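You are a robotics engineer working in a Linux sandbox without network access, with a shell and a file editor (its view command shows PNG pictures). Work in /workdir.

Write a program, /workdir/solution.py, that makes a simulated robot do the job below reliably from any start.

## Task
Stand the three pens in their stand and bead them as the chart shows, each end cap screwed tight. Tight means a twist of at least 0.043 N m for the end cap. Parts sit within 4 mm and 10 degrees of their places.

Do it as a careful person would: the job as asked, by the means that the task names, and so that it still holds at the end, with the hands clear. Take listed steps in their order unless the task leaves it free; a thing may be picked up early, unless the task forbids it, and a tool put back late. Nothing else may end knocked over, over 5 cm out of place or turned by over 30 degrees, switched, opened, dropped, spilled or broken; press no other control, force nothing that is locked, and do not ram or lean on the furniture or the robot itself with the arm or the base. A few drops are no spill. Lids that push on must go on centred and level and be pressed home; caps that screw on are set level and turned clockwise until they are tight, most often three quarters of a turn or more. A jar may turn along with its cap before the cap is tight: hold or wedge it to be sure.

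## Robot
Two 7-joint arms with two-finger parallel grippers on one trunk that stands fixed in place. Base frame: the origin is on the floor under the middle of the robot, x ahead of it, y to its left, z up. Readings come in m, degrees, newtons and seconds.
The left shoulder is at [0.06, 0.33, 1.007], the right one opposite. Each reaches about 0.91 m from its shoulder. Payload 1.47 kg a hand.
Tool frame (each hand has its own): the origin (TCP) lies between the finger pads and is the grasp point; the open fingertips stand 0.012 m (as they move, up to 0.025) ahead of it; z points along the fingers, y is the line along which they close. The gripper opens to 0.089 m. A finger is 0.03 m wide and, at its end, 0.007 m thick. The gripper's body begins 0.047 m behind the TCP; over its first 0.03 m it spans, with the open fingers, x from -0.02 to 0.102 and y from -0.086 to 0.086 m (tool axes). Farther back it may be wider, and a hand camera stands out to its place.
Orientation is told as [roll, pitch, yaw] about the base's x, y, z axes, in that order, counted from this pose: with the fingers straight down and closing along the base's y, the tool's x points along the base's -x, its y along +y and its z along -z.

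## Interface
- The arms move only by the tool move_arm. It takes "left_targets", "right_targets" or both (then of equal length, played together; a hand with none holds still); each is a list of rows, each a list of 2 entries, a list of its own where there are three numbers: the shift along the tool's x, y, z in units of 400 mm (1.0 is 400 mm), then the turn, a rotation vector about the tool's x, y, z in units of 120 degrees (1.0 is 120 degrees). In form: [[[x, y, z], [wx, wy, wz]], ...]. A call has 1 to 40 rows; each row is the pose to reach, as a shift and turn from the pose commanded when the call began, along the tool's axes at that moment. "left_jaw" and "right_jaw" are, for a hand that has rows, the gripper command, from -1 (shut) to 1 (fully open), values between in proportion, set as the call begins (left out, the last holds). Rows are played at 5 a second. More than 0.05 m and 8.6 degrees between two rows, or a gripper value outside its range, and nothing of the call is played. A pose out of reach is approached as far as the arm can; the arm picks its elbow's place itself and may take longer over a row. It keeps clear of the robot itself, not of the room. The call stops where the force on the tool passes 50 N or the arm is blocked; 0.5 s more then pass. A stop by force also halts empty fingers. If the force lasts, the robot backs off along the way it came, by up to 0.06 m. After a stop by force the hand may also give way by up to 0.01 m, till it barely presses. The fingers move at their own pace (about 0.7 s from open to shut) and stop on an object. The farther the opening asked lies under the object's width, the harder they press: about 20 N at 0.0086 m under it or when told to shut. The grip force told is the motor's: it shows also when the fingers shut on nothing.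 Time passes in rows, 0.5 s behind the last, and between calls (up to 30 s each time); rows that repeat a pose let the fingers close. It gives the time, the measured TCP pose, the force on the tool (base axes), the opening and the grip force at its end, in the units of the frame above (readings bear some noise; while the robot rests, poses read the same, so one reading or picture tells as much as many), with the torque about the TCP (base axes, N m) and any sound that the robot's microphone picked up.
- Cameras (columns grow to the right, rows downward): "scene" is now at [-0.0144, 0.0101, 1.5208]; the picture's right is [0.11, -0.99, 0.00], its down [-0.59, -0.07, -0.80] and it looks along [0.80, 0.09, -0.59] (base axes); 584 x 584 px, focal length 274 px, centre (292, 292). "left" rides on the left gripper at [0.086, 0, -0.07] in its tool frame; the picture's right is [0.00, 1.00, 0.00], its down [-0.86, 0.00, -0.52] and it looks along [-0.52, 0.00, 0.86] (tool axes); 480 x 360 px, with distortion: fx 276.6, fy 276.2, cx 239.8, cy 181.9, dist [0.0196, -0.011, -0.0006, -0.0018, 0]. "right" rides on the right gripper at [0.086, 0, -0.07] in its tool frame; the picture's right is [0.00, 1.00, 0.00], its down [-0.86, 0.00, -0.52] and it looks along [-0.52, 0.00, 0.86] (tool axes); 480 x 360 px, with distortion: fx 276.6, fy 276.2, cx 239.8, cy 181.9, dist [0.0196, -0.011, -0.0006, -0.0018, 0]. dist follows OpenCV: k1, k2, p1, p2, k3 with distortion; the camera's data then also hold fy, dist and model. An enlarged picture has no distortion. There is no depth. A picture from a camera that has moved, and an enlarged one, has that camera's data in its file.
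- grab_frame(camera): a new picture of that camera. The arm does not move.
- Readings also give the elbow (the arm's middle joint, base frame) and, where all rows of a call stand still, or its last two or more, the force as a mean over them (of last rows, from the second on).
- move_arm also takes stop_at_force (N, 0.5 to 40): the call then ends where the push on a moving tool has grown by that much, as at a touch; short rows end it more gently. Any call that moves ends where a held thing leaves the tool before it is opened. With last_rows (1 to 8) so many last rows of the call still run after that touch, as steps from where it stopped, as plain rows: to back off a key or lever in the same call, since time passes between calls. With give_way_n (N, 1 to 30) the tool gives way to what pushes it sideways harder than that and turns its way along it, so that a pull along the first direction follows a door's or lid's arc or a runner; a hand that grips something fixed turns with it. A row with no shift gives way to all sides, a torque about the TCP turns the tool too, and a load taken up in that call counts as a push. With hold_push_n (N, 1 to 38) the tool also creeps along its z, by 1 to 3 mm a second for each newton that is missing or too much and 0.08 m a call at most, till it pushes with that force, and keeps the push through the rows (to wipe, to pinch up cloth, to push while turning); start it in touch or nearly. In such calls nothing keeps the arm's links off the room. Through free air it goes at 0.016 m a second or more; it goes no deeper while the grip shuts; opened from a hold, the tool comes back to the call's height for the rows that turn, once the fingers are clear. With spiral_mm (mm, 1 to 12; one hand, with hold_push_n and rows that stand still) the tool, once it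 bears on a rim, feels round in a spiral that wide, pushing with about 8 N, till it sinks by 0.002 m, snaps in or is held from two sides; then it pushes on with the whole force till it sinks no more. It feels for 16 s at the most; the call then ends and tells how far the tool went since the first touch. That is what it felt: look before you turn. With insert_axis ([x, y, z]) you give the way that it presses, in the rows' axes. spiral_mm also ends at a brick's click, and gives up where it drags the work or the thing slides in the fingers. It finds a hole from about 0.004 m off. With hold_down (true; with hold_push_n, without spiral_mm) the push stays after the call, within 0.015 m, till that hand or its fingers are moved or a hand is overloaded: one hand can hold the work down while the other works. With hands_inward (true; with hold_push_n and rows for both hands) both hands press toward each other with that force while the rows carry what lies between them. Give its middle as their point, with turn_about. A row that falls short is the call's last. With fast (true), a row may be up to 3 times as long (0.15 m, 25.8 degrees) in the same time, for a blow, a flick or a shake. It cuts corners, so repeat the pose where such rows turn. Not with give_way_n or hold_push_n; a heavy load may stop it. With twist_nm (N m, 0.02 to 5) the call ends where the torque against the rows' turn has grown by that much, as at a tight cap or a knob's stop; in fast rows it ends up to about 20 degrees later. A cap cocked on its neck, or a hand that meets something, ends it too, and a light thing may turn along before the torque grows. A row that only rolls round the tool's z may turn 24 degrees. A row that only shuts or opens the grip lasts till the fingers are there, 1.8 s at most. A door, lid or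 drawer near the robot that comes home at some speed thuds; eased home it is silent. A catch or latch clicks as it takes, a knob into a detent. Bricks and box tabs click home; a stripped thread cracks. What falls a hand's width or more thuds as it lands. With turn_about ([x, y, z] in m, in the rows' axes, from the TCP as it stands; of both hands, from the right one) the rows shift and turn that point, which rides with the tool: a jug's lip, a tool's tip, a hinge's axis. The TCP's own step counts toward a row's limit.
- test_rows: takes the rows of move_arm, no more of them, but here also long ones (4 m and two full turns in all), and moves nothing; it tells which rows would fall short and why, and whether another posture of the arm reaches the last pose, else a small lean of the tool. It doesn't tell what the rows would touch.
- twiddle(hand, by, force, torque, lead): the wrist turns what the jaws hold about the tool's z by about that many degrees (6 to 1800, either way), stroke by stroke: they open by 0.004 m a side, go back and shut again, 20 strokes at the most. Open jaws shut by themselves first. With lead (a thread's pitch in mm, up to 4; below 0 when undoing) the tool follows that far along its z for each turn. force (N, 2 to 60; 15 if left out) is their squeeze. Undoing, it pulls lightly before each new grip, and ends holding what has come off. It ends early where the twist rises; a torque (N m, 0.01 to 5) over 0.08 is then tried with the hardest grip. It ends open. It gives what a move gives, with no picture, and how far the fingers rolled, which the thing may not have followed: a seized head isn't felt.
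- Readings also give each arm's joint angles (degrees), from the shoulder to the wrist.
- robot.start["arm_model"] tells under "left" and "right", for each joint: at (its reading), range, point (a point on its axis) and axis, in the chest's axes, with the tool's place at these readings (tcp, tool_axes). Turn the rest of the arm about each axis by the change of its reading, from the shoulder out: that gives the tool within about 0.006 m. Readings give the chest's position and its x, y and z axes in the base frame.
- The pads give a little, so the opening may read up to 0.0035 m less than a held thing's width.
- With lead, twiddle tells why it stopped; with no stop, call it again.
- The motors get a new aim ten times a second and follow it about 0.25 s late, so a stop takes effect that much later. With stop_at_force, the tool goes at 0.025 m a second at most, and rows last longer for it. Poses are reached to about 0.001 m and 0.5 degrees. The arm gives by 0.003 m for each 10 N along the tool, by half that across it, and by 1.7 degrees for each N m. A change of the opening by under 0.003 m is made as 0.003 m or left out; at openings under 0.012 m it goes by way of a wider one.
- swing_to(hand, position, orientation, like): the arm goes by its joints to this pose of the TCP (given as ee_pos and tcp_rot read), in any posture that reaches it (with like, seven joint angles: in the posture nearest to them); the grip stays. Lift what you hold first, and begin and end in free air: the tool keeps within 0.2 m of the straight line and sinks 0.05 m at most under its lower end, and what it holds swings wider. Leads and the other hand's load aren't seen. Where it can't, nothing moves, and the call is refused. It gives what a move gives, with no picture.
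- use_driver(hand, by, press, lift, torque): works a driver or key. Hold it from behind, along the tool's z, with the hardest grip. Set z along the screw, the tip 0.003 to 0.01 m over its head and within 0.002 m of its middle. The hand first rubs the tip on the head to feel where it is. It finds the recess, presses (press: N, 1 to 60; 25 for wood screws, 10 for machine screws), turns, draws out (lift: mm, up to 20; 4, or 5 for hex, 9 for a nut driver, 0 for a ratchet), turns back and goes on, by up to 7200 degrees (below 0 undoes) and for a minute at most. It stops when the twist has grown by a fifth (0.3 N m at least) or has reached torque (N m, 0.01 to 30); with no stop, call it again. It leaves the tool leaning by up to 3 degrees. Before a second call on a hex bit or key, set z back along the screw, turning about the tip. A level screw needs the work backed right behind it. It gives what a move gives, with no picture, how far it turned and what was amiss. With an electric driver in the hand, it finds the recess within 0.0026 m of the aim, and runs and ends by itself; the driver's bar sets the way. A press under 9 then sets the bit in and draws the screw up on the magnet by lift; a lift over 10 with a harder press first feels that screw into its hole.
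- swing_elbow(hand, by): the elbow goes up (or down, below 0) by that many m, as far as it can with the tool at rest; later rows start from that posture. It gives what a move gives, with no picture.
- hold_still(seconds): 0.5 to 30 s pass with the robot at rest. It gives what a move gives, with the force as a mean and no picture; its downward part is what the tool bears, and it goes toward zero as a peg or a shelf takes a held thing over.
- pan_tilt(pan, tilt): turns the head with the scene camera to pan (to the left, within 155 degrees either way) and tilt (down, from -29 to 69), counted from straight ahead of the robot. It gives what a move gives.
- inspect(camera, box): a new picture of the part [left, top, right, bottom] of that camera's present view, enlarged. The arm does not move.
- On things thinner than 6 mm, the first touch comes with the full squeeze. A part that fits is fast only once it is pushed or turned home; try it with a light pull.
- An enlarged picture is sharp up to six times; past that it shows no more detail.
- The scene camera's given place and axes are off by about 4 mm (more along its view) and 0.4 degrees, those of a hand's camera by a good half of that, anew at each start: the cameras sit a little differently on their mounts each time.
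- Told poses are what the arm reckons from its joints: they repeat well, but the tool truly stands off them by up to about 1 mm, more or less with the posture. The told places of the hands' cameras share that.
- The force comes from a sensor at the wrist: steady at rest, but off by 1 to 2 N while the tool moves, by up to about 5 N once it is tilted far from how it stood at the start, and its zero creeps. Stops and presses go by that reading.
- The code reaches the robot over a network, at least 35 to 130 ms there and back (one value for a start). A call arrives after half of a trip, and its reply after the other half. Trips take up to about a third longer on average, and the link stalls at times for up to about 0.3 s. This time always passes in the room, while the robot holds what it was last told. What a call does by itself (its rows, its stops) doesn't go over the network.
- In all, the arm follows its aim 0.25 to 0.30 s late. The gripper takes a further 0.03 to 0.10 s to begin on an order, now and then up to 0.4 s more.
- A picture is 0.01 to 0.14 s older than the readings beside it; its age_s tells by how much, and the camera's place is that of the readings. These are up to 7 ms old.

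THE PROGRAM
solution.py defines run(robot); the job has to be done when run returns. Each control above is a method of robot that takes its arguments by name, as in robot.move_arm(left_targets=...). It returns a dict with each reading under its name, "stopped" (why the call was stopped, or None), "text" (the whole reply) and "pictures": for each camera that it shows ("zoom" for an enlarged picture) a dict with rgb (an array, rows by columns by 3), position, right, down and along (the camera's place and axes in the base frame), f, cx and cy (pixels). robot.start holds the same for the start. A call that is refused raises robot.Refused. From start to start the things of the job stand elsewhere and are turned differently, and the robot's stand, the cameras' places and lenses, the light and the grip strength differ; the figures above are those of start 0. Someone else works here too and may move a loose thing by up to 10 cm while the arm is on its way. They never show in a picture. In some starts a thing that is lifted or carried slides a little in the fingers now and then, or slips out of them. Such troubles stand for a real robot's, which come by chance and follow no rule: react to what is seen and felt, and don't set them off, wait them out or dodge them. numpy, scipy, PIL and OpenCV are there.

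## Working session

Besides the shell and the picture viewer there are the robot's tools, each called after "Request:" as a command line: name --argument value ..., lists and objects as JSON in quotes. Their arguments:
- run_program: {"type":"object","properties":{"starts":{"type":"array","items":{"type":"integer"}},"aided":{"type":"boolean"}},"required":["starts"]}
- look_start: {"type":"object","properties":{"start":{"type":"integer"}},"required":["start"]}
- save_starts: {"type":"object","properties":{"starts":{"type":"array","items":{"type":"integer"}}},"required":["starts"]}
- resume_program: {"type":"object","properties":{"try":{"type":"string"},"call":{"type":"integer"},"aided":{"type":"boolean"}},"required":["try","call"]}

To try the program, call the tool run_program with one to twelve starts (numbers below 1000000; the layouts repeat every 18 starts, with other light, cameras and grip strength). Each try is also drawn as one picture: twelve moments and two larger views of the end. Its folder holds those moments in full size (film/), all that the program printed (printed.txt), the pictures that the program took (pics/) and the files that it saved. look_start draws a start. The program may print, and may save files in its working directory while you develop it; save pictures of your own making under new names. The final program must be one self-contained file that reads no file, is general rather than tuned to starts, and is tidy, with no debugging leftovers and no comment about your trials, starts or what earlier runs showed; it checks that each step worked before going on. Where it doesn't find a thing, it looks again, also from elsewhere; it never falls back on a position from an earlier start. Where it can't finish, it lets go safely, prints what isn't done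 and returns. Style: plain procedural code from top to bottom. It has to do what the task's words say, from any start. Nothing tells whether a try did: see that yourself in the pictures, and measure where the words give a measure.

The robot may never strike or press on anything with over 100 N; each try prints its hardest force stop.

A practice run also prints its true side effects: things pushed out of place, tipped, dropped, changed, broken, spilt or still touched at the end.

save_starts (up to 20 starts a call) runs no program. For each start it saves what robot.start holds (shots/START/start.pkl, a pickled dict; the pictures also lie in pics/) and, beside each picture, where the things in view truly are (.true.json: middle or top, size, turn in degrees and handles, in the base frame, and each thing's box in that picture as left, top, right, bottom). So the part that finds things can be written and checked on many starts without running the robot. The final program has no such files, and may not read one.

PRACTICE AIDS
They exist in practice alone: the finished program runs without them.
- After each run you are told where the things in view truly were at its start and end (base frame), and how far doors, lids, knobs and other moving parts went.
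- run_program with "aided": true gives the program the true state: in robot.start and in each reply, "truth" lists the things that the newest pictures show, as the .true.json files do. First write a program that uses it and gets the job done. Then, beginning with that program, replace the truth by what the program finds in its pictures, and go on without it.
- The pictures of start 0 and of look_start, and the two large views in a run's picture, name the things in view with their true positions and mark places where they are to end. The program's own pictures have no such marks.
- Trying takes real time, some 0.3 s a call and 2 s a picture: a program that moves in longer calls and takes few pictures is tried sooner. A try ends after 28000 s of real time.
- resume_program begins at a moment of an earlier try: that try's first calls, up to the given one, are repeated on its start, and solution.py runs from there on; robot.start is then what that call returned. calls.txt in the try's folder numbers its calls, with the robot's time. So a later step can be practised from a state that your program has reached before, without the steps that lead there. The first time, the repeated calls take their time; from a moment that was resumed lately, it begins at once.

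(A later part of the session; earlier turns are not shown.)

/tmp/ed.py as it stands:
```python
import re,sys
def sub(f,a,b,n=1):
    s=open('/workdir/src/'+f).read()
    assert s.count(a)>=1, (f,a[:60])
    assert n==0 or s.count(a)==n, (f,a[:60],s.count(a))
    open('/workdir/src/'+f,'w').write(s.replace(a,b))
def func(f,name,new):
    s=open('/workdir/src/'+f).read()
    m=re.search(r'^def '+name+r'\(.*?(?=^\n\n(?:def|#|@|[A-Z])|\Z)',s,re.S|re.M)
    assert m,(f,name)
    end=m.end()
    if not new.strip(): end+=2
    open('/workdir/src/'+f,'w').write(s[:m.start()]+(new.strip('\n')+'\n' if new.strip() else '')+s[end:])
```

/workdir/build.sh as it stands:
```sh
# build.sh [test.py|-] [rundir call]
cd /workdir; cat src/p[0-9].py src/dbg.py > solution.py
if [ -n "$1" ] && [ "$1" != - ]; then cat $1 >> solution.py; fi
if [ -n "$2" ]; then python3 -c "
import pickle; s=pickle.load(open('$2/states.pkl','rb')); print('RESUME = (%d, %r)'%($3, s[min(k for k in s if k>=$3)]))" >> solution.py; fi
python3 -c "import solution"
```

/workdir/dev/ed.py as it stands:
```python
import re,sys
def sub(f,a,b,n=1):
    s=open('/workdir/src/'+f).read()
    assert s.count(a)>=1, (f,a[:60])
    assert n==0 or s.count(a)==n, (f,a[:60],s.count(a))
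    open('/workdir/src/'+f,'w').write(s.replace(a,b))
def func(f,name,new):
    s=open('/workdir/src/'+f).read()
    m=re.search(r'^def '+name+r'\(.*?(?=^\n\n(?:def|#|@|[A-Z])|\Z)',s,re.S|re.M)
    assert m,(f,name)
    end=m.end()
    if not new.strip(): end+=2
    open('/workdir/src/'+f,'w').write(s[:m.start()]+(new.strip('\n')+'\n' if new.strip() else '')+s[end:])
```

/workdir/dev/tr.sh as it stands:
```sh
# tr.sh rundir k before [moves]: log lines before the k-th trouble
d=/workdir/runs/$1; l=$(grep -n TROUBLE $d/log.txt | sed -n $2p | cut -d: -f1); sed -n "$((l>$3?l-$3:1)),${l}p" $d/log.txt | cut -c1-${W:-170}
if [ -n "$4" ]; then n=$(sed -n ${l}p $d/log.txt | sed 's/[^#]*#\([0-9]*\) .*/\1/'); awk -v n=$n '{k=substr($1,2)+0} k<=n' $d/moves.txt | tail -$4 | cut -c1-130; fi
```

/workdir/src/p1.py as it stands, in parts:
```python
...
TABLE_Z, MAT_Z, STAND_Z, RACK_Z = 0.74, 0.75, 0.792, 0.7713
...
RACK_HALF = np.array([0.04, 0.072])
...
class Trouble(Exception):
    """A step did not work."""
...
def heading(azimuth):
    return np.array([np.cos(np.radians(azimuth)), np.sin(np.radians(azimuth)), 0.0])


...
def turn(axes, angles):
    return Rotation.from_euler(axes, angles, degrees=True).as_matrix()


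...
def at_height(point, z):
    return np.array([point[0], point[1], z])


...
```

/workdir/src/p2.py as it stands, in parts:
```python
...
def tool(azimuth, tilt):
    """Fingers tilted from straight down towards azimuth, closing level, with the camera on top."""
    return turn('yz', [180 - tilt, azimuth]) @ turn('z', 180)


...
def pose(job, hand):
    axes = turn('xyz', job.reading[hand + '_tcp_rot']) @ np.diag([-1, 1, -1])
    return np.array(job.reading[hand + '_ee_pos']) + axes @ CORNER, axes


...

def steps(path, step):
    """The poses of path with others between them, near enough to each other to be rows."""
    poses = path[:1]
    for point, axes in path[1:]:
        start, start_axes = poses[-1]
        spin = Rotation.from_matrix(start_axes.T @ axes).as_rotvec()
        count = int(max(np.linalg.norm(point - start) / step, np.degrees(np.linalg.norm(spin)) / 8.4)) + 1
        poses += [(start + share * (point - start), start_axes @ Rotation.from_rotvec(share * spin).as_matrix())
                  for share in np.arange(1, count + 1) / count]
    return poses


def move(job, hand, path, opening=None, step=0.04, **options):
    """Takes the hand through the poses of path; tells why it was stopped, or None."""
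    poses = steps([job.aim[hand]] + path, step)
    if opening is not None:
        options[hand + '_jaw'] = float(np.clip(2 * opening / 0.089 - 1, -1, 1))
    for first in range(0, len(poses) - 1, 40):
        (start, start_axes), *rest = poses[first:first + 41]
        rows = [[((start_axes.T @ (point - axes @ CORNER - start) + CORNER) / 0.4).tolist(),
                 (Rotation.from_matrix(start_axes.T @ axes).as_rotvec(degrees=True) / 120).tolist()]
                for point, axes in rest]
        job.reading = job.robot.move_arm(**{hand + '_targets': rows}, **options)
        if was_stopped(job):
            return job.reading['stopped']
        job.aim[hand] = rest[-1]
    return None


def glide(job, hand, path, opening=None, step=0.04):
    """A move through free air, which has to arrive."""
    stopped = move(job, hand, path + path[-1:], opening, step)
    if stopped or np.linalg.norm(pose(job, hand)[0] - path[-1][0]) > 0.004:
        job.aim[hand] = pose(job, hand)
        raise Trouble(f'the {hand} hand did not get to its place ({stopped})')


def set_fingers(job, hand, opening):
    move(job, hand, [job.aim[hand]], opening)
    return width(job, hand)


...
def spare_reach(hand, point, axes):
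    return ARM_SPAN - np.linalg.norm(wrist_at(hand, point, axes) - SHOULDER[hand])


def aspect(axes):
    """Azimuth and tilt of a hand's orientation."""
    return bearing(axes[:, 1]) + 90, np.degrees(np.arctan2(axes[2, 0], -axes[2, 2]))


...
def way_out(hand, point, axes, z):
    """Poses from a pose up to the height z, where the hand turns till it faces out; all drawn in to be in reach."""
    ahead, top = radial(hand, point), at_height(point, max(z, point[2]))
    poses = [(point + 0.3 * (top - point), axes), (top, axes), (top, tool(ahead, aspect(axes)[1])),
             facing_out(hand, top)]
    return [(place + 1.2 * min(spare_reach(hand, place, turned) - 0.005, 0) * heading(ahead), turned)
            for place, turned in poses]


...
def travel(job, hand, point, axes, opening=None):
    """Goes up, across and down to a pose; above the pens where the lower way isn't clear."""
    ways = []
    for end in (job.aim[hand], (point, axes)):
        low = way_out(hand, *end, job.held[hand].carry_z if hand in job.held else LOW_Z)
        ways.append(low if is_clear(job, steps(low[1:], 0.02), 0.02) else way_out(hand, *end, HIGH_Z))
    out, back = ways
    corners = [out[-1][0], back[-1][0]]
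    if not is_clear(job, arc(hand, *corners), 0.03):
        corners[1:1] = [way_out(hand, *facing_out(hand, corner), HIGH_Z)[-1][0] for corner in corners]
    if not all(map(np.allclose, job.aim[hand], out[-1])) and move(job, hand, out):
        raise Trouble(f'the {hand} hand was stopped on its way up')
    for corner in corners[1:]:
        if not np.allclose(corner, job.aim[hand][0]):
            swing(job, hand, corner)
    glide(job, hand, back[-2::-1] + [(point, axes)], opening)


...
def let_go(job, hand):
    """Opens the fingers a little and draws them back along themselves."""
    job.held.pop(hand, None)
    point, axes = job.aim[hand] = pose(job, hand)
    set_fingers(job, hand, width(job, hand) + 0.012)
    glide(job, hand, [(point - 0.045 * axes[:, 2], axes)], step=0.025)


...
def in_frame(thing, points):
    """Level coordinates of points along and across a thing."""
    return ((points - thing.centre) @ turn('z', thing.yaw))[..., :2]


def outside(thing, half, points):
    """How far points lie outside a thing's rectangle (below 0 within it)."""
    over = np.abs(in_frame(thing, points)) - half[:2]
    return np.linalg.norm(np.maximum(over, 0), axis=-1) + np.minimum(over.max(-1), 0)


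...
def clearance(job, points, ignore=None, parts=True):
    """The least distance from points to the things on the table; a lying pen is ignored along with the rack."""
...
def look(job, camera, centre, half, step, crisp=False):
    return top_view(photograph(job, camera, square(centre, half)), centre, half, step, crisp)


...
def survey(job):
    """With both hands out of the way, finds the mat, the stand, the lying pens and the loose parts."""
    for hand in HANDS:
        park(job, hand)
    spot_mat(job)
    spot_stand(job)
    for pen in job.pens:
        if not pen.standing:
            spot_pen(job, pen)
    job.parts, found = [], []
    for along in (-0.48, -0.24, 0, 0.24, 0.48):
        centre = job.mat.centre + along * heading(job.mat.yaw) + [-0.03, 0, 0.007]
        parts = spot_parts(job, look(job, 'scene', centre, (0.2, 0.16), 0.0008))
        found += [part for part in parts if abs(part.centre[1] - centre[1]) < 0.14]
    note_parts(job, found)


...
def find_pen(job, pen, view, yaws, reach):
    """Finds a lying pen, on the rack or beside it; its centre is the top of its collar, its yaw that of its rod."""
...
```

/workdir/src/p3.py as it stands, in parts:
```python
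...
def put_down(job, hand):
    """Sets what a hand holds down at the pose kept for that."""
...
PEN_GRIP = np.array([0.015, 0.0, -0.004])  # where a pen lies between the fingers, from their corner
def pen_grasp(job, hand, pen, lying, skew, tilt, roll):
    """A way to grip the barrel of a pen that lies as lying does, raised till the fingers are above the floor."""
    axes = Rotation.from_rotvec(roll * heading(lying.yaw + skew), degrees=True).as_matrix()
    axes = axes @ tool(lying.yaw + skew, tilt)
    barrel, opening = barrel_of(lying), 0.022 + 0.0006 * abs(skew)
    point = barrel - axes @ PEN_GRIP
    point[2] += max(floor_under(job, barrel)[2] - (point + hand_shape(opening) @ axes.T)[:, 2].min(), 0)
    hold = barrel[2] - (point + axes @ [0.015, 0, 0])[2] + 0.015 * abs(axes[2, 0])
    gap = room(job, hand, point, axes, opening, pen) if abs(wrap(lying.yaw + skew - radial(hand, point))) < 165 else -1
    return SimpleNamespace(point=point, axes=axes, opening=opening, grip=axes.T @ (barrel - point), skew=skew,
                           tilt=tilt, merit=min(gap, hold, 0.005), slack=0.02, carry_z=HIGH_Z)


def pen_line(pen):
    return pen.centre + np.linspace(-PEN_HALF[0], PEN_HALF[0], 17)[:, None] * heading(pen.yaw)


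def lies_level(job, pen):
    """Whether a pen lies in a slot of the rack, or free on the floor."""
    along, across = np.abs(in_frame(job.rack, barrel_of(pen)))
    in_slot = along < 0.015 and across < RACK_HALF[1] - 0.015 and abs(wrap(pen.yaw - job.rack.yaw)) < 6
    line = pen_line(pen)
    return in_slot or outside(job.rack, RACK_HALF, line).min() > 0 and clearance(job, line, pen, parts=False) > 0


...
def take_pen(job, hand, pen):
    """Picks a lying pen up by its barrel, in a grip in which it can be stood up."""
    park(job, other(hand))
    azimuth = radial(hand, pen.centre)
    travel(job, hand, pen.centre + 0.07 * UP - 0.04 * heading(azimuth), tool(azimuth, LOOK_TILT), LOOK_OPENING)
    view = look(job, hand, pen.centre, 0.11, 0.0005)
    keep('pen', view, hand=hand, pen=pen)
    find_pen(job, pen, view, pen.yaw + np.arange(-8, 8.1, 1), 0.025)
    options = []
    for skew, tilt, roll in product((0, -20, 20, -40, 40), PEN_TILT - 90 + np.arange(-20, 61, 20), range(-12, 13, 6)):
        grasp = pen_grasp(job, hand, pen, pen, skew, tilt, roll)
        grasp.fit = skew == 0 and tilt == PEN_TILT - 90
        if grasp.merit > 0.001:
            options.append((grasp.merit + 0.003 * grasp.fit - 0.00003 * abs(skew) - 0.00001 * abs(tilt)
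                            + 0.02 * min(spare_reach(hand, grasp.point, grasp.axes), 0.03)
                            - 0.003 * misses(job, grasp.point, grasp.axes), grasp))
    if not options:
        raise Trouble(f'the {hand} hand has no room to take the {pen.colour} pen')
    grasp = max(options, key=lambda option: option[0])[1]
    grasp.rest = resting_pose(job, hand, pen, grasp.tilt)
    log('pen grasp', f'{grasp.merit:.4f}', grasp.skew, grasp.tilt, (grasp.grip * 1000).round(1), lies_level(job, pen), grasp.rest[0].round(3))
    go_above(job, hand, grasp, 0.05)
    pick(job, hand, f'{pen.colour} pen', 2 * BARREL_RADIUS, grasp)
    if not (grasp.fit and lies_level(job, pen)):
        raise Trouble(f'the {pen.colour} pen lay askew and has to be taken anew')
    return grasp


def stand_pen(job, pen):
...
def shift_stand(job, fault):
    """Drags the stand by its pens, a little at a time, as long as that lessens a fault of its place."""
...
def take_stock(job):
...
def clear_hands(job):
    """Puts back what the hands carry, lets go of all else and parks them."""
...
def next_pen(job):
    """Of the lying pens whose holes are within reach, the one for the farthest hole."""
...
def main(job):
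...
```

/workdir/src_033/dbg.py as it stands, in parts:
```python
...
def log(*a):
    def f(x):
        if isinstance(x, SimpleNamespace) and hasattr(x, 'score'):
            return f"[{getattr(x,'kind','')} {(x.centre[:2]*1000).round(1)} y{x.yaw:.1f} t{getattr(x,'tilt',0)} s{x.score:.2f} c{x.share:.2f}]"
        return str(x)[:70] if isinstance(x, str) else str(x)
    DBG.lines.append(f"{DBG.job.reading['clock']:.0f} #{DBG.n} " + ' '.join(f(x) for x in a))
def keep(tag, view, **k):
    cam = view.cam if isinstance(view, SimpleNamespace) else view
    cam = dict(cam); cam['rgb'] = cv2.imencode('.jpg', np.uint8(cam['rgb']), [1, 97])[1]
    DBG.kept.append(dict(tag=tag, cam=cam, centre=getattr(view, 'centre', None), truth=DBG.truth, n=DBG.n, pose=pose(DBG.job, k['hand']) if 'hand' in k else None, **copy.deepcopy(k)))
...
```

View /workdir/runs/031_start47/pics/048_zoom.png

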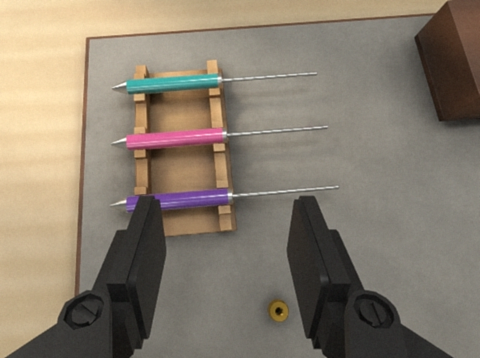

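```bash
cd /workdir && cat > /tmp/e2.py <<'E'
exec(open('/workdir/dev/ed.py').read())
sub('p3.py',"range(-12, 13, 6)):","range(-18, 19, 6)):")
sub('p3.py',"""- 0.00001 * abs(tilt)
                            + 0.02 * min(spare_reach(hand, grasp.point, grasp.axes), 0.03)""","""- 0.00001 * abs(tilt)
                            - 0.00002 * abs(roll) + 0.05 * min(spare_reach(hand, grasp.point, grasp.axes), 0.012)""")
sub('p3.py',"job.rack.yaw)) < 6","job.rack.yaw)) < 10")
E
python3 /tmp/e2.py && cat > dev/t_pens.py <<'E'

def TEST(job):
    global work
    rng = np.random.default_rng(int(abs(job.reading['left_ee_pos'][0]) * 1e4) + int(job.robot.start['pictures']['scene']['rgb'].sum()))
    take_stock(job); survey(job)
    for k, pen in enumerate(rng.permutation(job.pens)[:2]):
        try:
            g = take_pen(job, 'left', pen)
            if k == 0:
                best = []
                for _ in range(300):
                    d = rng.uniform(0.05, 0.1) * heading(rng.uniform(0, 360))
                    ly = SimpleNamespace(centre=at_height(pen.centre + d, MAT_Z + 0.012), yaw=pen.yaw + rng.uniform(-90, 90))
                    lay = pen_grasp(job, 'left', pen, ly, 0, -20, 0)
                    if lay.merit > 0.002 and clearance(job, pen_line(ly)) > 0.008: break
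                else: log('no free place')
                g.rest = lay.point, lay.axes
                log('TEST lay', pen.colour, ly.centre.round(3), round(ly.yaw))
                put_down(job, 'left')
            else:
                p, a = job.aim['left']
                d, y = rng.uniform(0, 0.02) * heading(rng.uniform(90, 270)), rng.uniform(-25, 25)
                log('TEST drop', pen.colour, d.round(3), round(y))
                glide(job, 'left', [(p + d, turn('z', y) @ a)])
                set_fingers(job, 'left', 0.03); job.held.clear()
            survey(job)
        except Trouble as t:
            log('TEST trouble', t); clear_hands(job)
    def work(job):
        while not all(pen.standing for pen in job.pens):
            shift_stand(job, out_of_reach)
            stand_pen(job, next_pen(job))
        clear_hands(job)
    main(job)
E
sh build.sh dev/t_pens.py
```

```text
(no output)
```

Request:
run_program --starts '[0,1,19,20,21,24]' --aided true

```text
start 0: the program ran to its end; ended at 338 s after 206 calls; force stops 0; side effects: none; picture: runs/034_start0/film.png
truly, at the start (base frame, m): pen stand middle [0.798, 0.082, 0.771], turned -90.0 degrees; pink pen middle [0.753, 0.362, 0.771], turned 0.0 degrees; pink round bead middle [0.753, -0.263, 0.758], turned 171.0 degrees; gold spacer bead middle [0.58, 0.356, 0.754], turned -146.0 degrees; white cube bead middle [0.621, -0.233, 0.757], turned -90.0 degrees; gold spacer bead middle [0.623, -0.092, 0.754], turned 70.0 degrees; pink round bead middle [0.58, 0.432, 0.758], turned 97.0 degrees; teal pen middle [0.797, 0.362, 0.771], turned 0.0 degrees; gold spacer bead middle [0.672, -0.081, 0.754], turned -6.0 degrees; teal round bead middle [0.662, 0.261, 0.758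], turned 120.0 degrees; yellow cube bead middle [0.673, -0.233, 0.757], turned -90.0 degrees; white round bead middle [0.64, -0.059, 0.758], turned -6.0 degrees; gold spacer bead middle [0.673, -0.133, 0.754], turned -90.0 degrees; purple pen middle [0.709, 0.362, 0.771], turned 0.0 degrees; purple round bead middle [0.673, -0.183, 0.758], turned -90.0 degrees; blue barrel bead middle [0.621, -0.183, 0.762], turned -90.0 degrees
truly, at the end (base frame, m): pen stand middle [0.8, 0.085, 0.771], turned -90.0 degrees; pink pen middle [0.801, 0.151, 0.833], turned -21.0 degrees; pink round bead middle [0.753, -0.263, 0.758], turned 171.0 degrees; gold spacer bead middle [0.58, 0.356, 0.754], turned -146.0 degrees; white cube bead middle [0.621, -0.233, 0.757], turned -90.0 degrees; gold spacer bead middle [0.623, -0.092, 0.754], turned 70.0 degrees; pink round bead middle [0.58, 0.432, 0.758], turned 97.0 degrees; teal pen middle [0.8, 0.084, 0.833], turned -20.0 degrees; gold spacer bead middle [0.672, -0.081, 0.754], turned -6.0 degrees; teal round bead middle [0.662, 0.261, 0.758], turned 120.0 degrees; yellow cube bead middle [0.673, -0.233, 0.757], turned -90.0 degrees; white round bead middle [0.64, -0.059, 0.758], turned -6.0 degrees; gold spacer bead middle [0.673, -0.133, 0.754], turned -90.0 degrees; purple pen middle [0.8, 0.019, 0.833], turned -23.0 degrees; purple round bead middle [0.673, -0.183, 0.758], turned -90.0 degrees; blue barrel bead middle [0.621, -0.183, 0.762], turned -90.0 degrees
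250 s: the pink pen lay askew and has to be taken anew
255 s: the left hand did not get to its place (None)
259 s: the left hand did not get to its place (None)
done -0.3271 [(0, False), (0, False), (0, False)]

start 1: the program ran to its end; ended at 332 s after 202 calls; force stops 0; side effects: none; picture: runs/034_start1/film.png
truly, at the start (base frame, m): pen stand middle [0.775, -0.083, 0.771], turned 94.0 degrees; pink pen middle [0.753, 0.212, 0.771], turned 0.0 degrees; pink round bead middle [0.749, -0.33, 0.758], turned 130.0 degrees; gold spacer bead middle [0.657, 0.04, 0.754], turned 34.0 degrees; white cube bead middle [0.621, -0.383, 0.757], turned -90.0 degrees; gold spacer bead middle [0.687, -0.269, 0.754], turned -151.0 degrees; pink round bead middle [0.579, 0.046, 0.758], turned 100.0 degrees; teal pen middle [0.797, 0.212, 0.771], turned 0.0 degrees; gold spacer bead middle [0.638, -0.202, 0.754], turned -90.0 degrees; teal round bead middle [0.636, 0.153, 0.758], turned 30.0 degrees; yellow cube bead middle [0.673, -0.383, 0.757], turned -90.0 degrees; white round bead middle [0.672, -0.173, 0.758], turned 93.0 degrees; gold spacer bead middle [0.706, -0.216, 0.754], turned 10.0 degrees; purple pen middle [0.709, 0.212, 0.771], turned 0.0 degrees; purple round bead middle [0.673, -0.333, 0.758], turned -90.0 degrees; blue barrel bead middle [0.621, -0.333, 0.762], turned -90.0 degrees
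truly, at the end (base frame, m): pen stand middle [0.777, -0.082, 0.771], turned 94.0 degrees; pink pen middle [0.773, -0.015, 0.833], turned -24.0 degrees; pink round bead middle [0.749, -0.33, 0.758], turned 130.0 degrees; gold spacer bead middle [0.657, 0.04, 0.754], turned 34.0 degrees; white cube bead middle [0.621, -0.383, 0.757], turned -90.0 degrees; gold spacer bead middle [0.687, -0.269, 0.754], turned -151.0 degrees; pink round bead middle [0.579, 0.046, 0.758], turned 100.0 degrees; teal pen middle [0.777, -0.082, 0.833], turned -49.0 degrees; gold spacer bead middle [0.638, -0.202, 0.754], turned -90.0 degrees; teal round bead middle [0.636, 0.153, 0.758], turned 30.0 degrees; yellow cube bead middle [0.673, -0.383, 0.757], turned -90.0 degrees; white round bead middle [0.672, -0.173, 0.758], turned 93.0 degrees; gold spacer bead middle [0.706, -0.216, 0.754], turned 10.0 degrees; purple pen middle [0.782, -0.145, 0.833], turned -56.0 degrees; purple round bead middle [0.673, -0.333, 0.758], turned -90.0 degrees; blue barrel bead middle [0.621, -0.333, 0.762], turned -90.0 degrees
160 s: the purple pen lay askew and has to be taken anew
done -0.3282 [(0, False), (0, False), (0, False)]

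start 19: the program ran to its end; ended at 446 s after 280 calls; force stops 0; side effects: none; picture: runs/034_start19/film.png
truly, at the start (base frame, m): pen stand middle [0.775, -0.083, 0.771], turned 94.0 degrees; pink pen middle [0.753, 0.212, 0.771], turned 0.0 degrees; pink round bead middle [0.749, -0.33, 0.758], turned 130.0 degrees; gold spacer bead middle [0.657, 0.04, 0.754], turned 34.0 degrees; white cube bead middle [0.621, -0.383, 0.757], turned -90.0 degrees; gold spacer bead middle [0.687, -0.269, 0.754], turned -151.0 degrees; pink round bead middle [0.579, 0.046, 0.758], turned 100.0 degrees; teal pen middle [0.797, 0.212, 0.771], turned 0.0 degrees; gold spacer bead middle [0.638, -0.202, 0.754], turned -90.0 degrees; teal round bead middle [0.636, 0.153, 0.758], turned 30.0 degrees; yellow cube bead middle [0.673, -0.383, 0.757], turned -90.0 degrees; white round bead middle [0.672, -0.173, 0.758], turned 93.0 degrees; gold spacer bead middle [0.706, -0.216, 0.754], turned 10.0 degrees; purple pen middle [0.709, 0.212, 0.771], turned 0.0 degrees; purple round bead middle [0.673, -0.333, 0.758], turned -90.0 degrees; blue barrel bead middle [0.621, -0.333, 0.762], turned -90.0 degrees
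truly, at the end (base frame, m): pen stand middle [0.775, -0.083, 0.771], turned 94.0 degrees; pink pen middle [0.771, -0.018, 0.833], turned -25.0 degrees; pink round bead middle [0.749, -0.33, 0.758], turned 130.0 degrees; gold spacer bead middle [0.657, 0.04, 0.754], turned 34.0 degrees; white cube bead middle [0.621, -0.383, 0.757], turned -90.0 degrees; gold spacer bead middle [0.687, -0.269, 0.754], turned -151.0 degrees; pink round bead middle [0.579, 0.046, 0.758], turned 100.0 degrees; teal pen middle [0.775, -0.083, 0.833], turned -164.0 degrees; gold spacer bead middle [0.638, -0.202, 0.754], turned -90.0 degrees; teal round bead middle [0.636, 0.153, 0.758], turned 30.0 degrees; yellow cube bead middle [0.673, -0.383, 0.757], turned -90.0 degrees; white round bead middle [0.672, -0.173, 0.758], turned 93.0 degrees; gold spacer bead middle [0.706, -0.216, 0.754], turned 10.0 degrees; purple pen middle [0.78, -0.148, 0.833], turned -35.0 degrees; purple round bead middle [0.673, -0.333, 0.758], turned -90.0 degrees; blue barrel bead middle [0.621, -0.333, 0.762], turned -90.0 degrees
158 s: the left hand did not get to its place (None)
254 s: the fingers missed the teal pen
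292 s: the fingers missed the teal pen
326 s: the teal pen lay askew and has to be taken anew
done -0.3298 [(0, False), (0, False), (0, False)]

start 20: the program ran to its end; ended at 88 s after 53 calls; force stops 0; side effects: pen teal is still touched; picture: runs/034_start20/film.png
truly, at the start (base frame, m): pen stand middle [0.798, -0.018, 0.771], turned -90.0 degrees; pink pen middle [0.753, 0.262, 0.771], turned 0.0 degrees; pink round bead middle [0.758, -0.328, 0.758], turned -79.0 degrees; gold spacer bead middle [0.579, 0.369, 0.754], turned 133.0 degrees; white cube bead middle [0.621, -0.333, 0.757], turned -90.0 degrees; gold spacer bead middle [0.798, -0.186, 0.754], turned -138.0 degrees; pink round bead middle [0.549, 0.148, 0.748], turned 101.0 degrees; teal pen middle [0.797, 0.262, 0.771], turned 0.0 degrees; gold spacer bead middle [0.703, -0.167, 0.754], turned -157.0 degrees; teal round bead middle [0.591, 0.319, 0.758], turned -80.0 degrees; yellow cube bead middle [0.673, -0.333, 0.757], turned -90.0 degrees; white round bead middle [0.656, -0.174, 0.758], turned 129.0 degrees; gold spacer bead middle [0.663, -0.128, 0.754], turned -48.0 degrees; purple pen middle [0.709, 0.262, 0.771], turned 0.0 degrees; purple round bead middle [0.673, -0.283, 0.758], turned -90.0 degrees; blue barrel bead middle [0.621, -0.283, 0.762], turned -90.0 degrees
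truly, at the end (base frame, m): pen stand middle [0.798, -0.018, 0.771], turned -90.0 degrees; pink pen middle [0.753, 0.262, 0.771], turned 0.0 degrees; pink round bead middle [0.758, -0.328, 0.758], turned -79.0 degrees; gold spacer bead middle [0.579, 0.369, 0.754], turned 133.0 degrees; white cube bead middle [0.621, -0.333, 0.757], turned -90.0 degrees; gold spacer bead middle [0.798, -0.186, 0.754], turned -138.0 degrees; pink round bead middle [0.549, 0.148, 0.748], turned 101.0 degrees; teal pen middle [0.822, 0.193, 0.806], turned 104.0 degrees; gold spacer bead middle [0.703, -0.167, 0.754], turned -157.0 degrees; teal round bead middle [0.591, 0.319, 0.758], turned -80.0 degrees; yellow cube bead middle [0.673, -0.333, 0.757], turned -90.0 degrees; white round bead middle [0.656, -0.174, 0.758], turned 129.0 degrees; gold spacer bead middle [0.663, -0.128, 0.754], turned -48.0 degrees; purple pen middle [0.709, 0.262, 0.771], turned 0.0 degrees; purple round bead middle [0.673, -0.283, 0.758], turned -90.0 degrees; blue barrel bead middle [0.621, -0.283, 0.762], turned -90.0 degrees
<run_path>.Trouble: the left hand did not get to its place (None)
 [1384, 1418, 1291, 775, 376, 294]
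58 #47 no free place
58 #47 TEST lay teal [0.83  0.191 0.762] 197
73 #50 TEST trouble the left hand did not get to its place (None)
done -0.3281 [(0, False), (0, False), (0, False)]

start 21: the program ran to its end; ended at 154 s after 115 calls; force stops 0; side effects: none; picture: runs/034_start21/film.png
truly, at the start (base frame, m): pen stand middle [0.799, 0.028, 0.771], turned -90.0 degrees; pink pen middle [0.753, 0.308, 0.771], turned 0.0 degrees; pink round bead middle [0.739, -0.313, 0.758], turned 94.0 degrees; gold spacer bead middle [0.543, 0.383, 0.744], turned -163.0 degrees; white cube bead middle [0.622, -0.287, 0.757], turned -90.0 degrees; gold spacer bead middle [0.64, -0.082, 0.754], turned -35.0 degrees; pink round bead middle [0.544, 0.269, 0.748], turned -19.0 degrees; teal pen middle [0.797, 0.308, 0.771], turned 0.0 degrees; gold spacer bead middle [0.709, -0.113, 0.754], turned -141.0 degrees; teal round bead middle [0.578, 0.321, 0.758], turned 74.0 degrees; yellow cube bead middle [0.674, -0.287, 0.757], turned -90.0 degrees; white round bead middle [0.802, -0.178, 0.758], turned 154.0 degrees; gold spacer bead middle [0.637, -0.113, 0.754], turned 176.0 degrees; purple pen middle [0.709, 0.308, 0.771], turned 0.0 degrees; purple round bead middle [0.674, -0.237, 0.758], turned -90.0 degrees; blue barrel bead middle [0.622, -0.237, 0.762], turned -90.0 degrees
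truly, at the end (base frame, m): pen stand middle [0.799, 0.028, 0.771], turned -90.0 degrees; pink pen middle [0.676, 0.352, 0.755], turned -5.0 degrees; pink round bead middle [0.739, -0.313, 0.758], turned 94.0 degrees; gold spacer bead middle [0.543, 0.383, 0.744], turned -163.0 degrees; gold spacer bead middle [0.64, -0.082, 0.754], turned -35.0 degrees; pink round bead middle [0.544, 0.269, 0.748], turned -19.0 degrees; teal pen middle [0.803, 0.306, 0.771], turned -2.0 degrees; gold spacer bead middle [0.709, -0.113, 0.754], turned -141.0 degrees; teal round bead middle [0.578, 0.321, 0.758], turned 74.0 degrees; yellow cube bead middle [0.674, -0.287, 0.757], turned -90.0 degrees; white round bead middle [0.802, -0.178, 0.758], turned 154.0 degrees; gold spacer bead middle [0.637, -0.113, 0.754], turned 176.0 degrees; purple pen middle [0.694, 0.319, 0.768], turned 43.0 degrees; purple round bead middle [0.674, -0.237, 0.758], turned -90.0 degrees; blue barrel bead middle [0.622, -0.237, 0.762], turned -90.0 degrees; white round bead middle [0.548, 0.187, 0.748], turned -89.0 degrees
149 s: the left hand did not get to its place (None)
150 s: the left hand did not get to its place (None)
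152 s: the left hand did not get to its place (None)
154 s: the left hand did not get to its place (None)
done -0.3281 [(0, False), (0, False), (0, False)]

start 24: the program ran to its end; ended at 381 s after 221 calls; force stops 0; side effects: none; picture: runs/034_start24/film.png
truly, at the start (base frame, m): pen stand middle [0.798, -0.068, 0.771], turned -90.0 degrees; pink pen middle [0.753, 0.212, 0.771], turned 0.0 degrees; pink round bead middle [0.732, -0.412, 0.758], turned 65.0 degrees; gold spacer bead middle [0.612, 0.141, 0.754], turned -163.0 degrees; white cube bead middle [0.621, -0.383, 0.757], turned -90.0 degrees; gold spacer bead middle [0.699, -0.19, 0.754], turned 112.0 degrees; pink round bead middle [0.657, 0.181, 0.758], turned 13.0 degrees; teal pen middle [0.797, 0.212, 0.771], turned 0.0 degrees; gold spacer bead middle [0.615, -0.196, 0.754], turned -76.0 degrees; teal round bead middle [0.537, 0.139, 0.748], turned 18.0 degrees; yellow cube bead middle [0.673, -0.383, 0.757], turned -90.0 degrees; white round bead middle [0.654, -0.184, 0.758], turned 146.0 degrees; gold spacer bead middle [0.743, -0.197, 0.754], turned 178.0 degrees; purple pen middle [0.709, 0.212, 0.771], turned 0.0 degrees; purple round bead middle [0.673, -0.333, 0.758], turned -90.0 degrees; blue barrel bead middle [0.621, -0.333, 0.762], turned -90.0 degrees
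truly, at the end (base frame, m): pen stand middle [0.799, -0.068, 0.771], turned -90.0 degrees; pink pen middle [0.799, -0.003, 0.833], turned -69.0 degrees; pink round bead middle [0.732, -0.412, 0.758], turned 65.0 degrees; gold spacer bead middle [0.612, 0.141, 0.754], turned -163.0 degrees; white cube bead middle [0.621, -0.383, 0.757], turned -90.0 degrees; gold spacer bead middle [0.699, -0.19, 0.754], turned 112.0 degrees; pink round bead middle [0.657, 0.181, 0.758], turned 13.0 degrees; teal pen middle [0.799, -0.068, 0.833], turned -28.0 degrees; gold spacer bead middle [0.615, -0.196, 0.754], turned -76.0 degrees; teal round bead middle [0.537, 0.139, 0.748], turned 18.0 degrees; yellow cube bead middle [0.673, -0.383, 0.757], turned -90.0 degrees; white round bead middle [0.654, -0.184, 0.758], turned 146.0 degrees; gold spacer bead middle [0.743, -0.197, 0.754], turned 178.0 degrees; purple pen middle [0.799, -0.134, 0.833], turned -31.0 degrees; purple round bead middle [0.673, -0.333, 0.758], turned -90.0 degrees; blue barrel bead middle [0.621, -0.333, 0.762], turned -90.0 degrees
201 s: the teal pen lay askew and has to be taken anew
300 s: the pink pen lay askew and has to be taken anew
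done -0.3269 [(0, False), (0, False), (0, False)]
```

```bash
cd /workdir && for s in 0 19 21; do echo == $s; grep -v "parts\|stand \|shifts" runs/034_start$s/log.txt | cut -c1-130 | tail -n +7; done
```

```text
== 0
44 #41 pen purple [ [709.  358.5] y270.0 t0 s0.62 c0.81]
44 #41 pen grasp 0.0050 0 -20 [15. -0. -4.] True [0.602 0.315 0.76 ]
57 #46 pick purple pen 0.0109 None [-0.5  0.2 -0.4]
59 #47 TEST lay purple [0.632 0.384 0.762] 277
86 #61 pen pink [ [756. 364.] y270.0 t0 s0.49 c0.65]
86 #62 pen teal [ [800. 364.] y270.0 t0 s0.52 c0.54]
86 #63 pen purple [ [618. 372.] y282.0 t0 s0.49 c0.43]
98 #71 pen pink [ [753.5 359. ] y270.0 t0 s0.63 c0.83]
98 #71 pen grasp 0.0050 0 -20 [15. -0. -4.] True [0.602 0.315 0.76 ]
111 #76 pick pink pen 0.0109 None [-0.2 -0.7 -0.1]
113 #77 TEST drop pink [-0.002  0.002  0.   ] -15
125 #86 pen pink [ [752. 370.] y264.0 t0 s0.43 c0.60]
125 #87 pen teal [ [800. 364.] y270.0 t0 s0.50 c0.52]
125 #88 pen purple [ [618. 372.] y282.0 t0 s0.47 c0.43]
125 #97 pen pink [ [752. 370.] y264.0 t0 s0.44 c0.60]
125 #98 pen teal [ [800. 364.] y270.0 t0 s0.52 c0.53]
125 #99 pen purple [ [618. 372.] y282.0 t0 s0.48 c0.43]
145 #107 pen purple [ [632.1 384.5] y277.0 t0 s0.63 c0.85]
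145 #107 pen grasp 0.0050 0 -20 [16.2  0.  -0.8] True [0.602 0.315 0.76 ]
160 #112 pick purple pen 0.0109 None [ 0.2 -0.4  0.2]
179 #120 insert 0.005 0.0002 [0.5, -0.7, 0.3]
191 #129 pen teal [ [797. 359.] y270.0 t0 s0.63 c0.80]
191 #129 pen grasp 0.0050 0 -20 [15.  0. -4.] True [0.602 0.315 0.76 ]
204 #134 pick teal pen 0.0109 None [0.5 0.2 0.3]
225 #142 insert 0.005 -0.0000 [0.1, -0.9, 0.9]
235 #151 pen pink [ [741. 365.] y258.0 t0 s0.53 c0.82]
235 #151 pen grasp 0.0050 0 -20 [15.  0. -4.] False [0.602 0.315 0.76 ]
249 #156 pick pink pen 0.0109 None [-0.4 -0.1 -0.3]
250 #157 TROUBLE the pink pen lay askew and has to be taken anew
253 #158 swing refused
255 #159 TROUBLE the left hand did not get to its place (None)
257 #160 swing refused
259 #161 TROUBLE the left hand did not get to its place (None)
284 #175 pen pink [ [588. 264.] y264.0 t0 s0.48 c0.68]
294 #183 pen pink [ [595.9 265.7] y264.0 t0 s0.67 c0.85]
294 #183 pen grasp 0.0050 0 -20 [16.2  0.  -0.8] True [0.623 0.247 0.76 ]
307 #188 pick pink pen 0.0109 None [-0.3 -0.2  0.2]
326 #196 insert 0.005 0.0001 [0.3, -1.2, 0.4]
== 19
41 #41 pen pink [ [752.5 208. ] y270.0 t0 s0.63 c0.76]
41 #41 pen grasp 0.0050 0 -20 [15. -0. -4.] True [0.601 0.283 0.76 ]
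54 #46 pick pink pen 0.0107 None [-0.2 -0.4 -0.3]
56 #47 TEST lay pink [0.679 0.181 0.762] 285
80 #61 pen pink [ [664. 174.] y282.0 t0 s0.55 c0.74]
80 #62 pen teal [ [802. 212.] y270.0 t0 s0.52 c0.52]
80 #63 pen purple [ [714. 212.] y270.0 t0 s0.43 c0.50]
93 #71 pen teal [ [802.  208.5] y270.0 t0 s0.65 c0.72]
93 #71 pen grasp 0.0050 0 -20 [15.  0. -4.] True [0.601 0.283 0.76 ]
106 #76 pick teal pen 0.0107 None [-0.2 -0.1 -0.2]
107 #77 TEST drop teal [-0.001 -0.017  0.   ] 4
118 #86 pen pink [ [664. 174.] y282.0 t0 s0.55 c0.74]
118 #87 pen teal [ [802. 196.] y270.0 t0 s0.54 c0.53]
118 #88 pen purple [ [714. 212.] y270.0 t0 s0.45 c0.50]
118 #97 pen pink [ [664. 174.] y282.0 t0 s0.54 c0.74]
118 #98 pen teal [ [802. 196.] y270.0 t0 s0.54 c0.53]
118 #99 pen purple [ [714. 212.] y270.0 t0 s0.45 c0.50]
139 #107 pen purple [ [714.  208.5] y270.0 t0 s0.62 c0.71]
139 #107 pen grasp 0.0050 0 -20 [15. -0. -4.] True [0.601 0.283 0.76 ]
151 #112 pick purple pen 0.0107 None [-0.2  0.6  0.1]
156 #114 swing refused
158 #115 TROUBLE the left hand did not get to its place (None)
182 #129 pen pink [ [664. 174.] y282.0 t0 s0.54 c0.73]
182 #130 pen teal [ [802. 196.] y270.0 t0 s0.54 c0.52]
182 #131 pen purple [ [564. 218.] y252.0 t0 s0.48 c0.36]
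195 #139 pen purple [ [591.1 234.7] y260.0 t0 s0.67 c0.86]
195 #139 pen grasp 0.0050 0 -20 [16.2  0.  -0.8] True [ 0.623 -0.057  0.76 ]
208 #144 pick purple pen 0.0107 None [ 0. -0.  0.]
227 #152 insert 0.005 -0.0002 [-1.0, -0.8, 0.3]
239 #161 pen teal [ [801. 191.] y268.0 t0 s0.64 c0.71]
239 #161 pen grasp 0.0050 0 -20 [15.  0. -4.] False [0.601 0.283 0.76 ]
254 #166 pick teal pen 0.0000 stopped in row 2 (left hand): the force on the tool changed by as much [ 0.2 -0.3 12.4]
254 #166 TROUBLE the fingers missed the teal pen
264 #175 pen pink [ [664. 174.] y282.0 t0 s0.54 c0.74]
264 #176 pen teal [ [808. 196.] y270.0 t0 s0.48 c0.57]
275 #184 pen teal [ [806. 191.] y271.0 t0 s0.63 c0.63]
275 #184 pen grasp 0.0050 0 20 [15.  0. -4.] False [0.6  0.28 0.75]
292 #189 pick teal pen 0.0155 None [0.1 0.  0.2]
292 #189 TROUBLE the fingers missed the teal pen
302 #198 pen pink [ [664. 174.] y282.0 t0 s0.54 c0.73]
302 #199 pen teal [ [814. 190.] y276.0 t0 s0.45 c0.56]
313 #207 pen teal [ [810.5 191. ] y273.0 t0 s0.58 c0.58]
313 #207 pen grasp 0.0050 0 40 [15.  0. -4.] False [0.6   0.276 0.75 ]
324 #212 pick teal pen 0.0107 None [-0.5 -0.   0.7]
326 #213 TROUBLE the teal pen lay askew and has to be taken anew
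350 #227 pen pink [ [664. 174.] y282.0 t0 s0.54 c0.73]
350 #228 pen teal [ [564. 218.] y252.0 t0 s0.50 c0.35]
361 #236 pen teal [ [591.1 233.7] y260.0 t0 s0.68 c0.86]
361 #236 pen grasp 0.0050 0 -20 [16.2  0.  -0.8] True [ 0.623 -0.057  0.76 ]
374 #241 pick teal pen 0.0107 None [-0.1 -0.1  0. ]
395 #249 insert 0.005 -0.0004 [-0.1, -0.6, 0.6]
406 #258 pen pink [ [677.8 180.2] y285.0 t0 s0.56 c0.59]
406 #258 pen grasp 0.0050 0 -20 [16.2 -0.  -0.8] True [0.601 0.283 0.76 ]
418 #263 pick pink pen 0.0107 None [ 0.1 -0.1 -0. ]
435 #271 insert 0.005 -0.0004 [-0.5, -0.7, 0.9]
== 21
41 #41 pen pink [ [753.  303.5] y270.0 t0 s0.61 c0.78]
41 #41 pen grasp 0.0050 0 -20 [15. -0. -4.] True [0.6   0.275 0.76 ]
54 #46 pick pink pen 0.0108 None [ 0.1  0.3 -0.2]
55 #47 TEST lay pink [0.675 0.347 0.762] 264
84 #60 pen pink [ [662. 350.] y264.0 t0 s0.55 c0.74]
84 #61 pen teal [ [808. 314.] y264.0 t0 s0.49 c0.67]
84 #62 pen purple [ [716. 318.] y264.0 t0 s0.51 c0.63]
96 #70 pen purple [ [715.  302.5] y269.0 t0 s0.65 c0.81]
96 #70 pen grasp 0.0050 0 -20 [15.  0. -4.] True [0.6   0.275 0.76 ]
110 #75 pick purple pen 0.0108 None [0.2 0.3 0.3]
111 #76 TEST drop purple [-0.007  0.009  0.   ] -18
122 #85 pen pink [ [662. 350.] y264.0 t0 s0.58 c0.75]
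122 #86 pen teal [ [808. 316.] y264.0 t0 s0.49 c0.66]
122 #87 pen purple [ [688. 324.] y240.0 t0 s0.57 c0.68]
122 #96 pen pink [ [662. 350.] y264.0 t0 s0.58 c0.75]
122 #97 pen teal [ [808. 316.] y264.0 t0 s0.49 c0.67]
122 #98 pen purple [ [690. 326.] y240.0 t0 s0.58 c0.72]
142 #106 pen purple [ [690.5 314.5] y247.0 t0 s0.52 c0.85]
142 #106 pen grasp 0.0050 0 -20 [15.  0. -4.] False [0.6   0.275 0.76 ]
149 #109 TROUBLE the left hand did not get to its place (None)
150 #111 TROUBLE the left hand did not get to its place (None)
152 #113 TROUBLE the left hand did not get to its place (None)
154 #115 TROUBLE the left hand did not get to its place (None)
```

```bash
cd /workdir && sh dev/tr.sh 034_start0 2 1 8; sh dev/tr.sh 034_start19 1 1 6;  sh dev/tr.sh 034_start21 1 1 6; tail -5 runs/034_start20/moves.txt
```

```text
253 #158 swing refused
255 #159 TROUBLE the left hand did not get to its place (None)
#152 238 move_ left [0.704 0.368 0.888] q[ -6  24   4 124   8 -16  -8] e[0.23 0.34 1.25] F[0.3, -0.3, 0.1] w0.0496
#153 239 swing left [0.743 0.413 0.888] q[ -8  30   2 114   8 -11  -8] e[0.25 0.35 1.23] F[0.2, -0.1, -0.6] w0.0496
#154 244 move_ left [0.746 0.391 0.86 ] q[ -1  48   4  67 -25  64 -90] e[0.31 0.33 1.16] F[0.1, 0.2, 0.0] w0.0216
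#155 248 move_ left [0.747 0.391 0.791] q[ -1  53   3  69 -26  57 -87] e[0.32 0.33 1.14] F[0.0, 0.0, 0.0] w0.0216
#156 249 move_ left [0.746 0.391 0.791] q[ -1  53   3  69 -26  57 -87] e[0.32 0.33 1.14] F[0.0, 0.1, 0.0] w0.0109
#157 250 move_ left [0.746 0.391 0.821] q[ -1  50   3  69 -26  60 -88] e[0.32 0.33 1.15] F[0.0, 0.1, -0.3] w0.0109
#158 253 move_ left [0.706 0.386 0.997] q[  3  58  -6  24 -14 106 -68] e[0.34 0.32 1.12] F[-0.4, 0.2, -0.1] w0.0109
#159 255 move_ left [0.626 0.406 1.114] q[  2  50  -8  18 -13 123 -79] e[0.32 0.33 1.16] F[-0.4, 0.1, 0.0] w0.0109
156 #114 swing refused
158 #115 TROUBLE the left hand did not get to its place (None)
#110 147 move_ left [0.714 0.235 0.86 ] q[ 11  50   6  63 -25  75 -67] e[0.31 0.27 1.16] F[-0.4, -0.4, 0.0] w0.0218
#111 150 move_ left [0.714 0.236 0.792] q[ 11  54   5  66 -26  68 -64] e[0.32 0.27 1.14] F[-0.1, -0.1, 0.3] w0.0218
#112 151 move_ left [0.714 0.236 0.791] q[ 11  54   5  66 -26  68 -64] e[0.32 0.27 1.14] F[-0.3, -0.1, -0.1] w0.0107
#113 153 move_ left [0.714 0.236 0.821] q[ 11  52   6  65 -25  71 -65] e[0.32 0.27 1.15] F[-0.1, -0.3, 0.0] w0.0107
#114 156 move_ left [0.669 0.246 0.997] q[ 13  59   2  21 -15 115 -44] e[0.33 0.27 1.11] F[-0.4, -0.5, -0.4] w0.0107
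#115 158 move_ left [0.44  0.09  1.016] q[ 14  19  18  84   2 104 -34] e[0.2  0.28 1.27] F[0.0, -0.1, -0.2] w0.0107
142 #106 pen grasp 0.0050 0 -20 [15.  0. -4.] False [0.6   0.275 0.76 ]
149 #109 TROUBLE the left hand did not get to its place (None)
#81 122 move_ left [0.538 0.527 1.028] q[-22 -15   0 146  -1   2   1] e[0.04 0.32 1.3 ] F[-0.2, -0.2, 0.2] w0.0295
#104 140 swing left [0.642 0.326 0.888] q[ -2  16   4 138   5 -21  -4] e[0.19 0.33 1.27] F[-0.3, 0.3, 0.1] w0.0295
#105 142 move_ left [0.642 0.326 0.87 ] q[  0  19   0 138   1 -24  -1] e[0.2  0.33 1.27] F[-0.2, -0.1, 0.0] w0.0496
#107 145 move_ left [0.642 0.326 0.888] q[  0  16   0 138   1 -21  -1] e[0.19 0.33 1.27] F[-0.4, 0.1, -0.2] w0.0496
#108 146 swing left [0.703 0.36  0.888] q[ -2  24   0 125   0 -16   0] e[0.23 0.34 1.25] F[-0.2, 0.0, 0.1] w0.0496
#109 149 move_ left [0.673 0.351 0.877] q[  0  68   0  24  -4 110 -18] e[0.35 0.33 1.07] F[-0.1, 0.0, 0.1] w0.0216
#49 65 swing left [0.869 0.206 1.008] q[ 8 44  2 70 -2 20  2] e[0.3  0.3  1.18] F[0.7, 0.7, -0.2] w0.0109
#50 73 move_ left [0.844 0.199 0.826] q[   9   79   18   20  -29   65 -145] e[0.35 0.27 1.01] F[0.4, 0.2, -0.1] w0.0109
#51 80 move_ left [0.858 0.208 1.008] q[ 8 41  0 74  0 18  0] e[0.29 0.3  1.19] F[0.8, 0.9, -0.7] w0.0109
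#52 81 swing left [0.869 0.206 1.008] q[ 8 44  0 69  0 20  0] e[0.3  0.29 1.18] F[0.8, 0.5, -0.1] w0.0109
#53 88 move_ left [0.844 0.199 0.826] q[   9   79   16   20  -28   65 -145] e[0.35 0.27 1.01] F[0.2, 0.3, -0.5] w0.0109
```

```bash
cd /workdir && cat > /tmp/e3.py <<'E'
exec(open('/workdir/dev/ed.py').read())
sub('p2.py',"""        job.aim[hand] = rest[-1]
    return None
""","""        job.aim[hand] = rest[-1]
        if falls_short(job, hand, 0.015):
            log('short', hand, job.reading['text'][-300:])
            break
    return None
""")
sub('p2.py',"""def steps(path, step):""","""def falls_short(job, hand, slack):
    \"\"\"Whether a hand is not where it was sent; then it goes on from where it is.\"\"\"
    (point, axes), (aim, aim_axes) = pose(job, hand), job.aim[hand]
    short = np.linalg.norm(point - aim) > slack or np.trace(axes.T @ aim_axes) < 2.98
    if short:
        job.aim[hand] = point, axes
    return short


def steps(path, step):""")
sub('p2.py',"""    poses = [(point + 0.3 * (top - point), axes), (top, axes), (top, tool(ahead, aspect(axes)[1])),""","""    poses = [(point + 0.3 * (top - point), axes), (top, axes), (top, tool(ahead, max(aspect(axes)[1], 25))),""")
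sub('p2.py',"    for corner in corners[1:]:\n","    for corner in corners:\n")
sub('p2.py',"""    glide(job, hand, [(point - 0.045 * axes[:, 2], axes)], step=0.025)
""","""    if move(job, hand, [(point - 0.045 * axes[:, 2], axes)], step=0.025):
        raise Trouble(f'the {hand} hand was stopped as it drew back')
""")
func('p2.py','spot_pen','''
def measure_pen(job, camera, pen):
    find_pen(job, pen, look(job, camera, pen.centre, 0.11, 0.0005), pen.yaw + np.arange(-8, 8.1, 1), 0.025)


def spot_pen(job, pen):
    view = look(job, 'scene', at_height(job.mat.centre, RACK_Z) - [0.03, 0, 0], (0.24, 0.55), 0.002)
    find_pen(job, pen, view, range(0, 360, 6), 0.55)
    measure_pen(job, 'scene', pen)
''')
sub('p3.py',"""    view = look(job, hand, pen.centre, 0.11, 0.0005)
    keep('pen', view, hand=hand, pen=pen)
    find_pen(job, pen, view, pen.yaw + np.arange(-8, 8.1, 1), 0.025)
""","""    measure_pen(job, hand, pen)
""")
sub('p3.py',"""    point = barrel - axes @ PEN_GRIP
    point[2]""","""    if outside(job.rack, RACK_HALF, barrel) < 0:
        # The fingers have to come down between the rack's combs.
        along = in_frame(job.rack, barrel)[0] * np.sign(heading(lying.yaw) @ heading(job.rack.yaw))
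        barrel -= np.clip(along - np.clip(along, -0.004, 0.004), -0.025, 0.025) * heading(lying.yaw)
    point = barrel - axes @ PEN_GRIP
    point[2]""")
sub('p3.py',"in_slot = along < 0.015 and","in_slot = along < 0.012 and")
E
python3 /tmp/e3.py && sed -n '/^def move/,/^def set_fingers/p' src/p2.py
```

```text
def move(job, hand, path, opening=None, step=0.04, **options):
    """Takes the hand through the poses of path; tells why it was stopped, or None."""
    poses = steps([job.aim[hand]] + path, step)
    if opening is not None:
        options[hand + '_jaw'] = float(np.clip(2 * opening / 0.089 - 1, -1, 1))
    for first in range(0, len(poses) - 1, 40):
        (start, start_axes), *rest = poses[first:first + 41]
        rows = [[((start_axes.T @ (point - axes @ CORNER - start) + CORNER) / 0.4).tolist(),
                 (Rotation.from_matrix(start_axes.T @ axes).as_rotvec(degrees=True) / 120).tolist()]
                for point, axes in rest]
        job.reading = job.robot.move_arm(**{hand + '_targets': rows}, **options)
        if was_stopped(job):
            return job.reading['stopped']
        job.aim[hand] = rest[-1]
        if falls_short(job, hand, 0.015):
            log('short', hand, job.reading['text'][-300:])
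            break
    return None


def glide(job, hand, path, opening=None, step=0.04):
    """A move through free air, which has to arrive."""
    stopped = move(job, hand, path + path[-1:], opening, step)
    if stopped or np.linalg.norm(pose(job, hand)[0] - path[-1][0]) > 0.004:
        job.aim[hand] = pose(job, hand)
        raise Trouble(f'the {hand} hand did not get to its place ({stopped})')


def set_fingers(job, hand, opening):
```

```bash
cd /workdir && python3 - <<'E'
s=open('dev/t_pens.py').read()
s=s.replace("""                else: log('no free place')
                g.rest = lay.point, lay.axes
""","""                else: log('no free place'); lay = SimpleNamespace(point=g.rest[0], axes=g.rest[1])
                g.rest = lay.point, lay.axes
""").replace("range(300)","range(1500)").replace("rng.uniform(0.05, 0.1)","rng.uniform(0.05, 0.14)").replace("rng.uniform(-90, 90)","rng.uniform(-180, 180)")
open('dev/t_pens.py','w').write(s)
E
sh build.sh dev/t_pens.py
```

```text
(no output)
```

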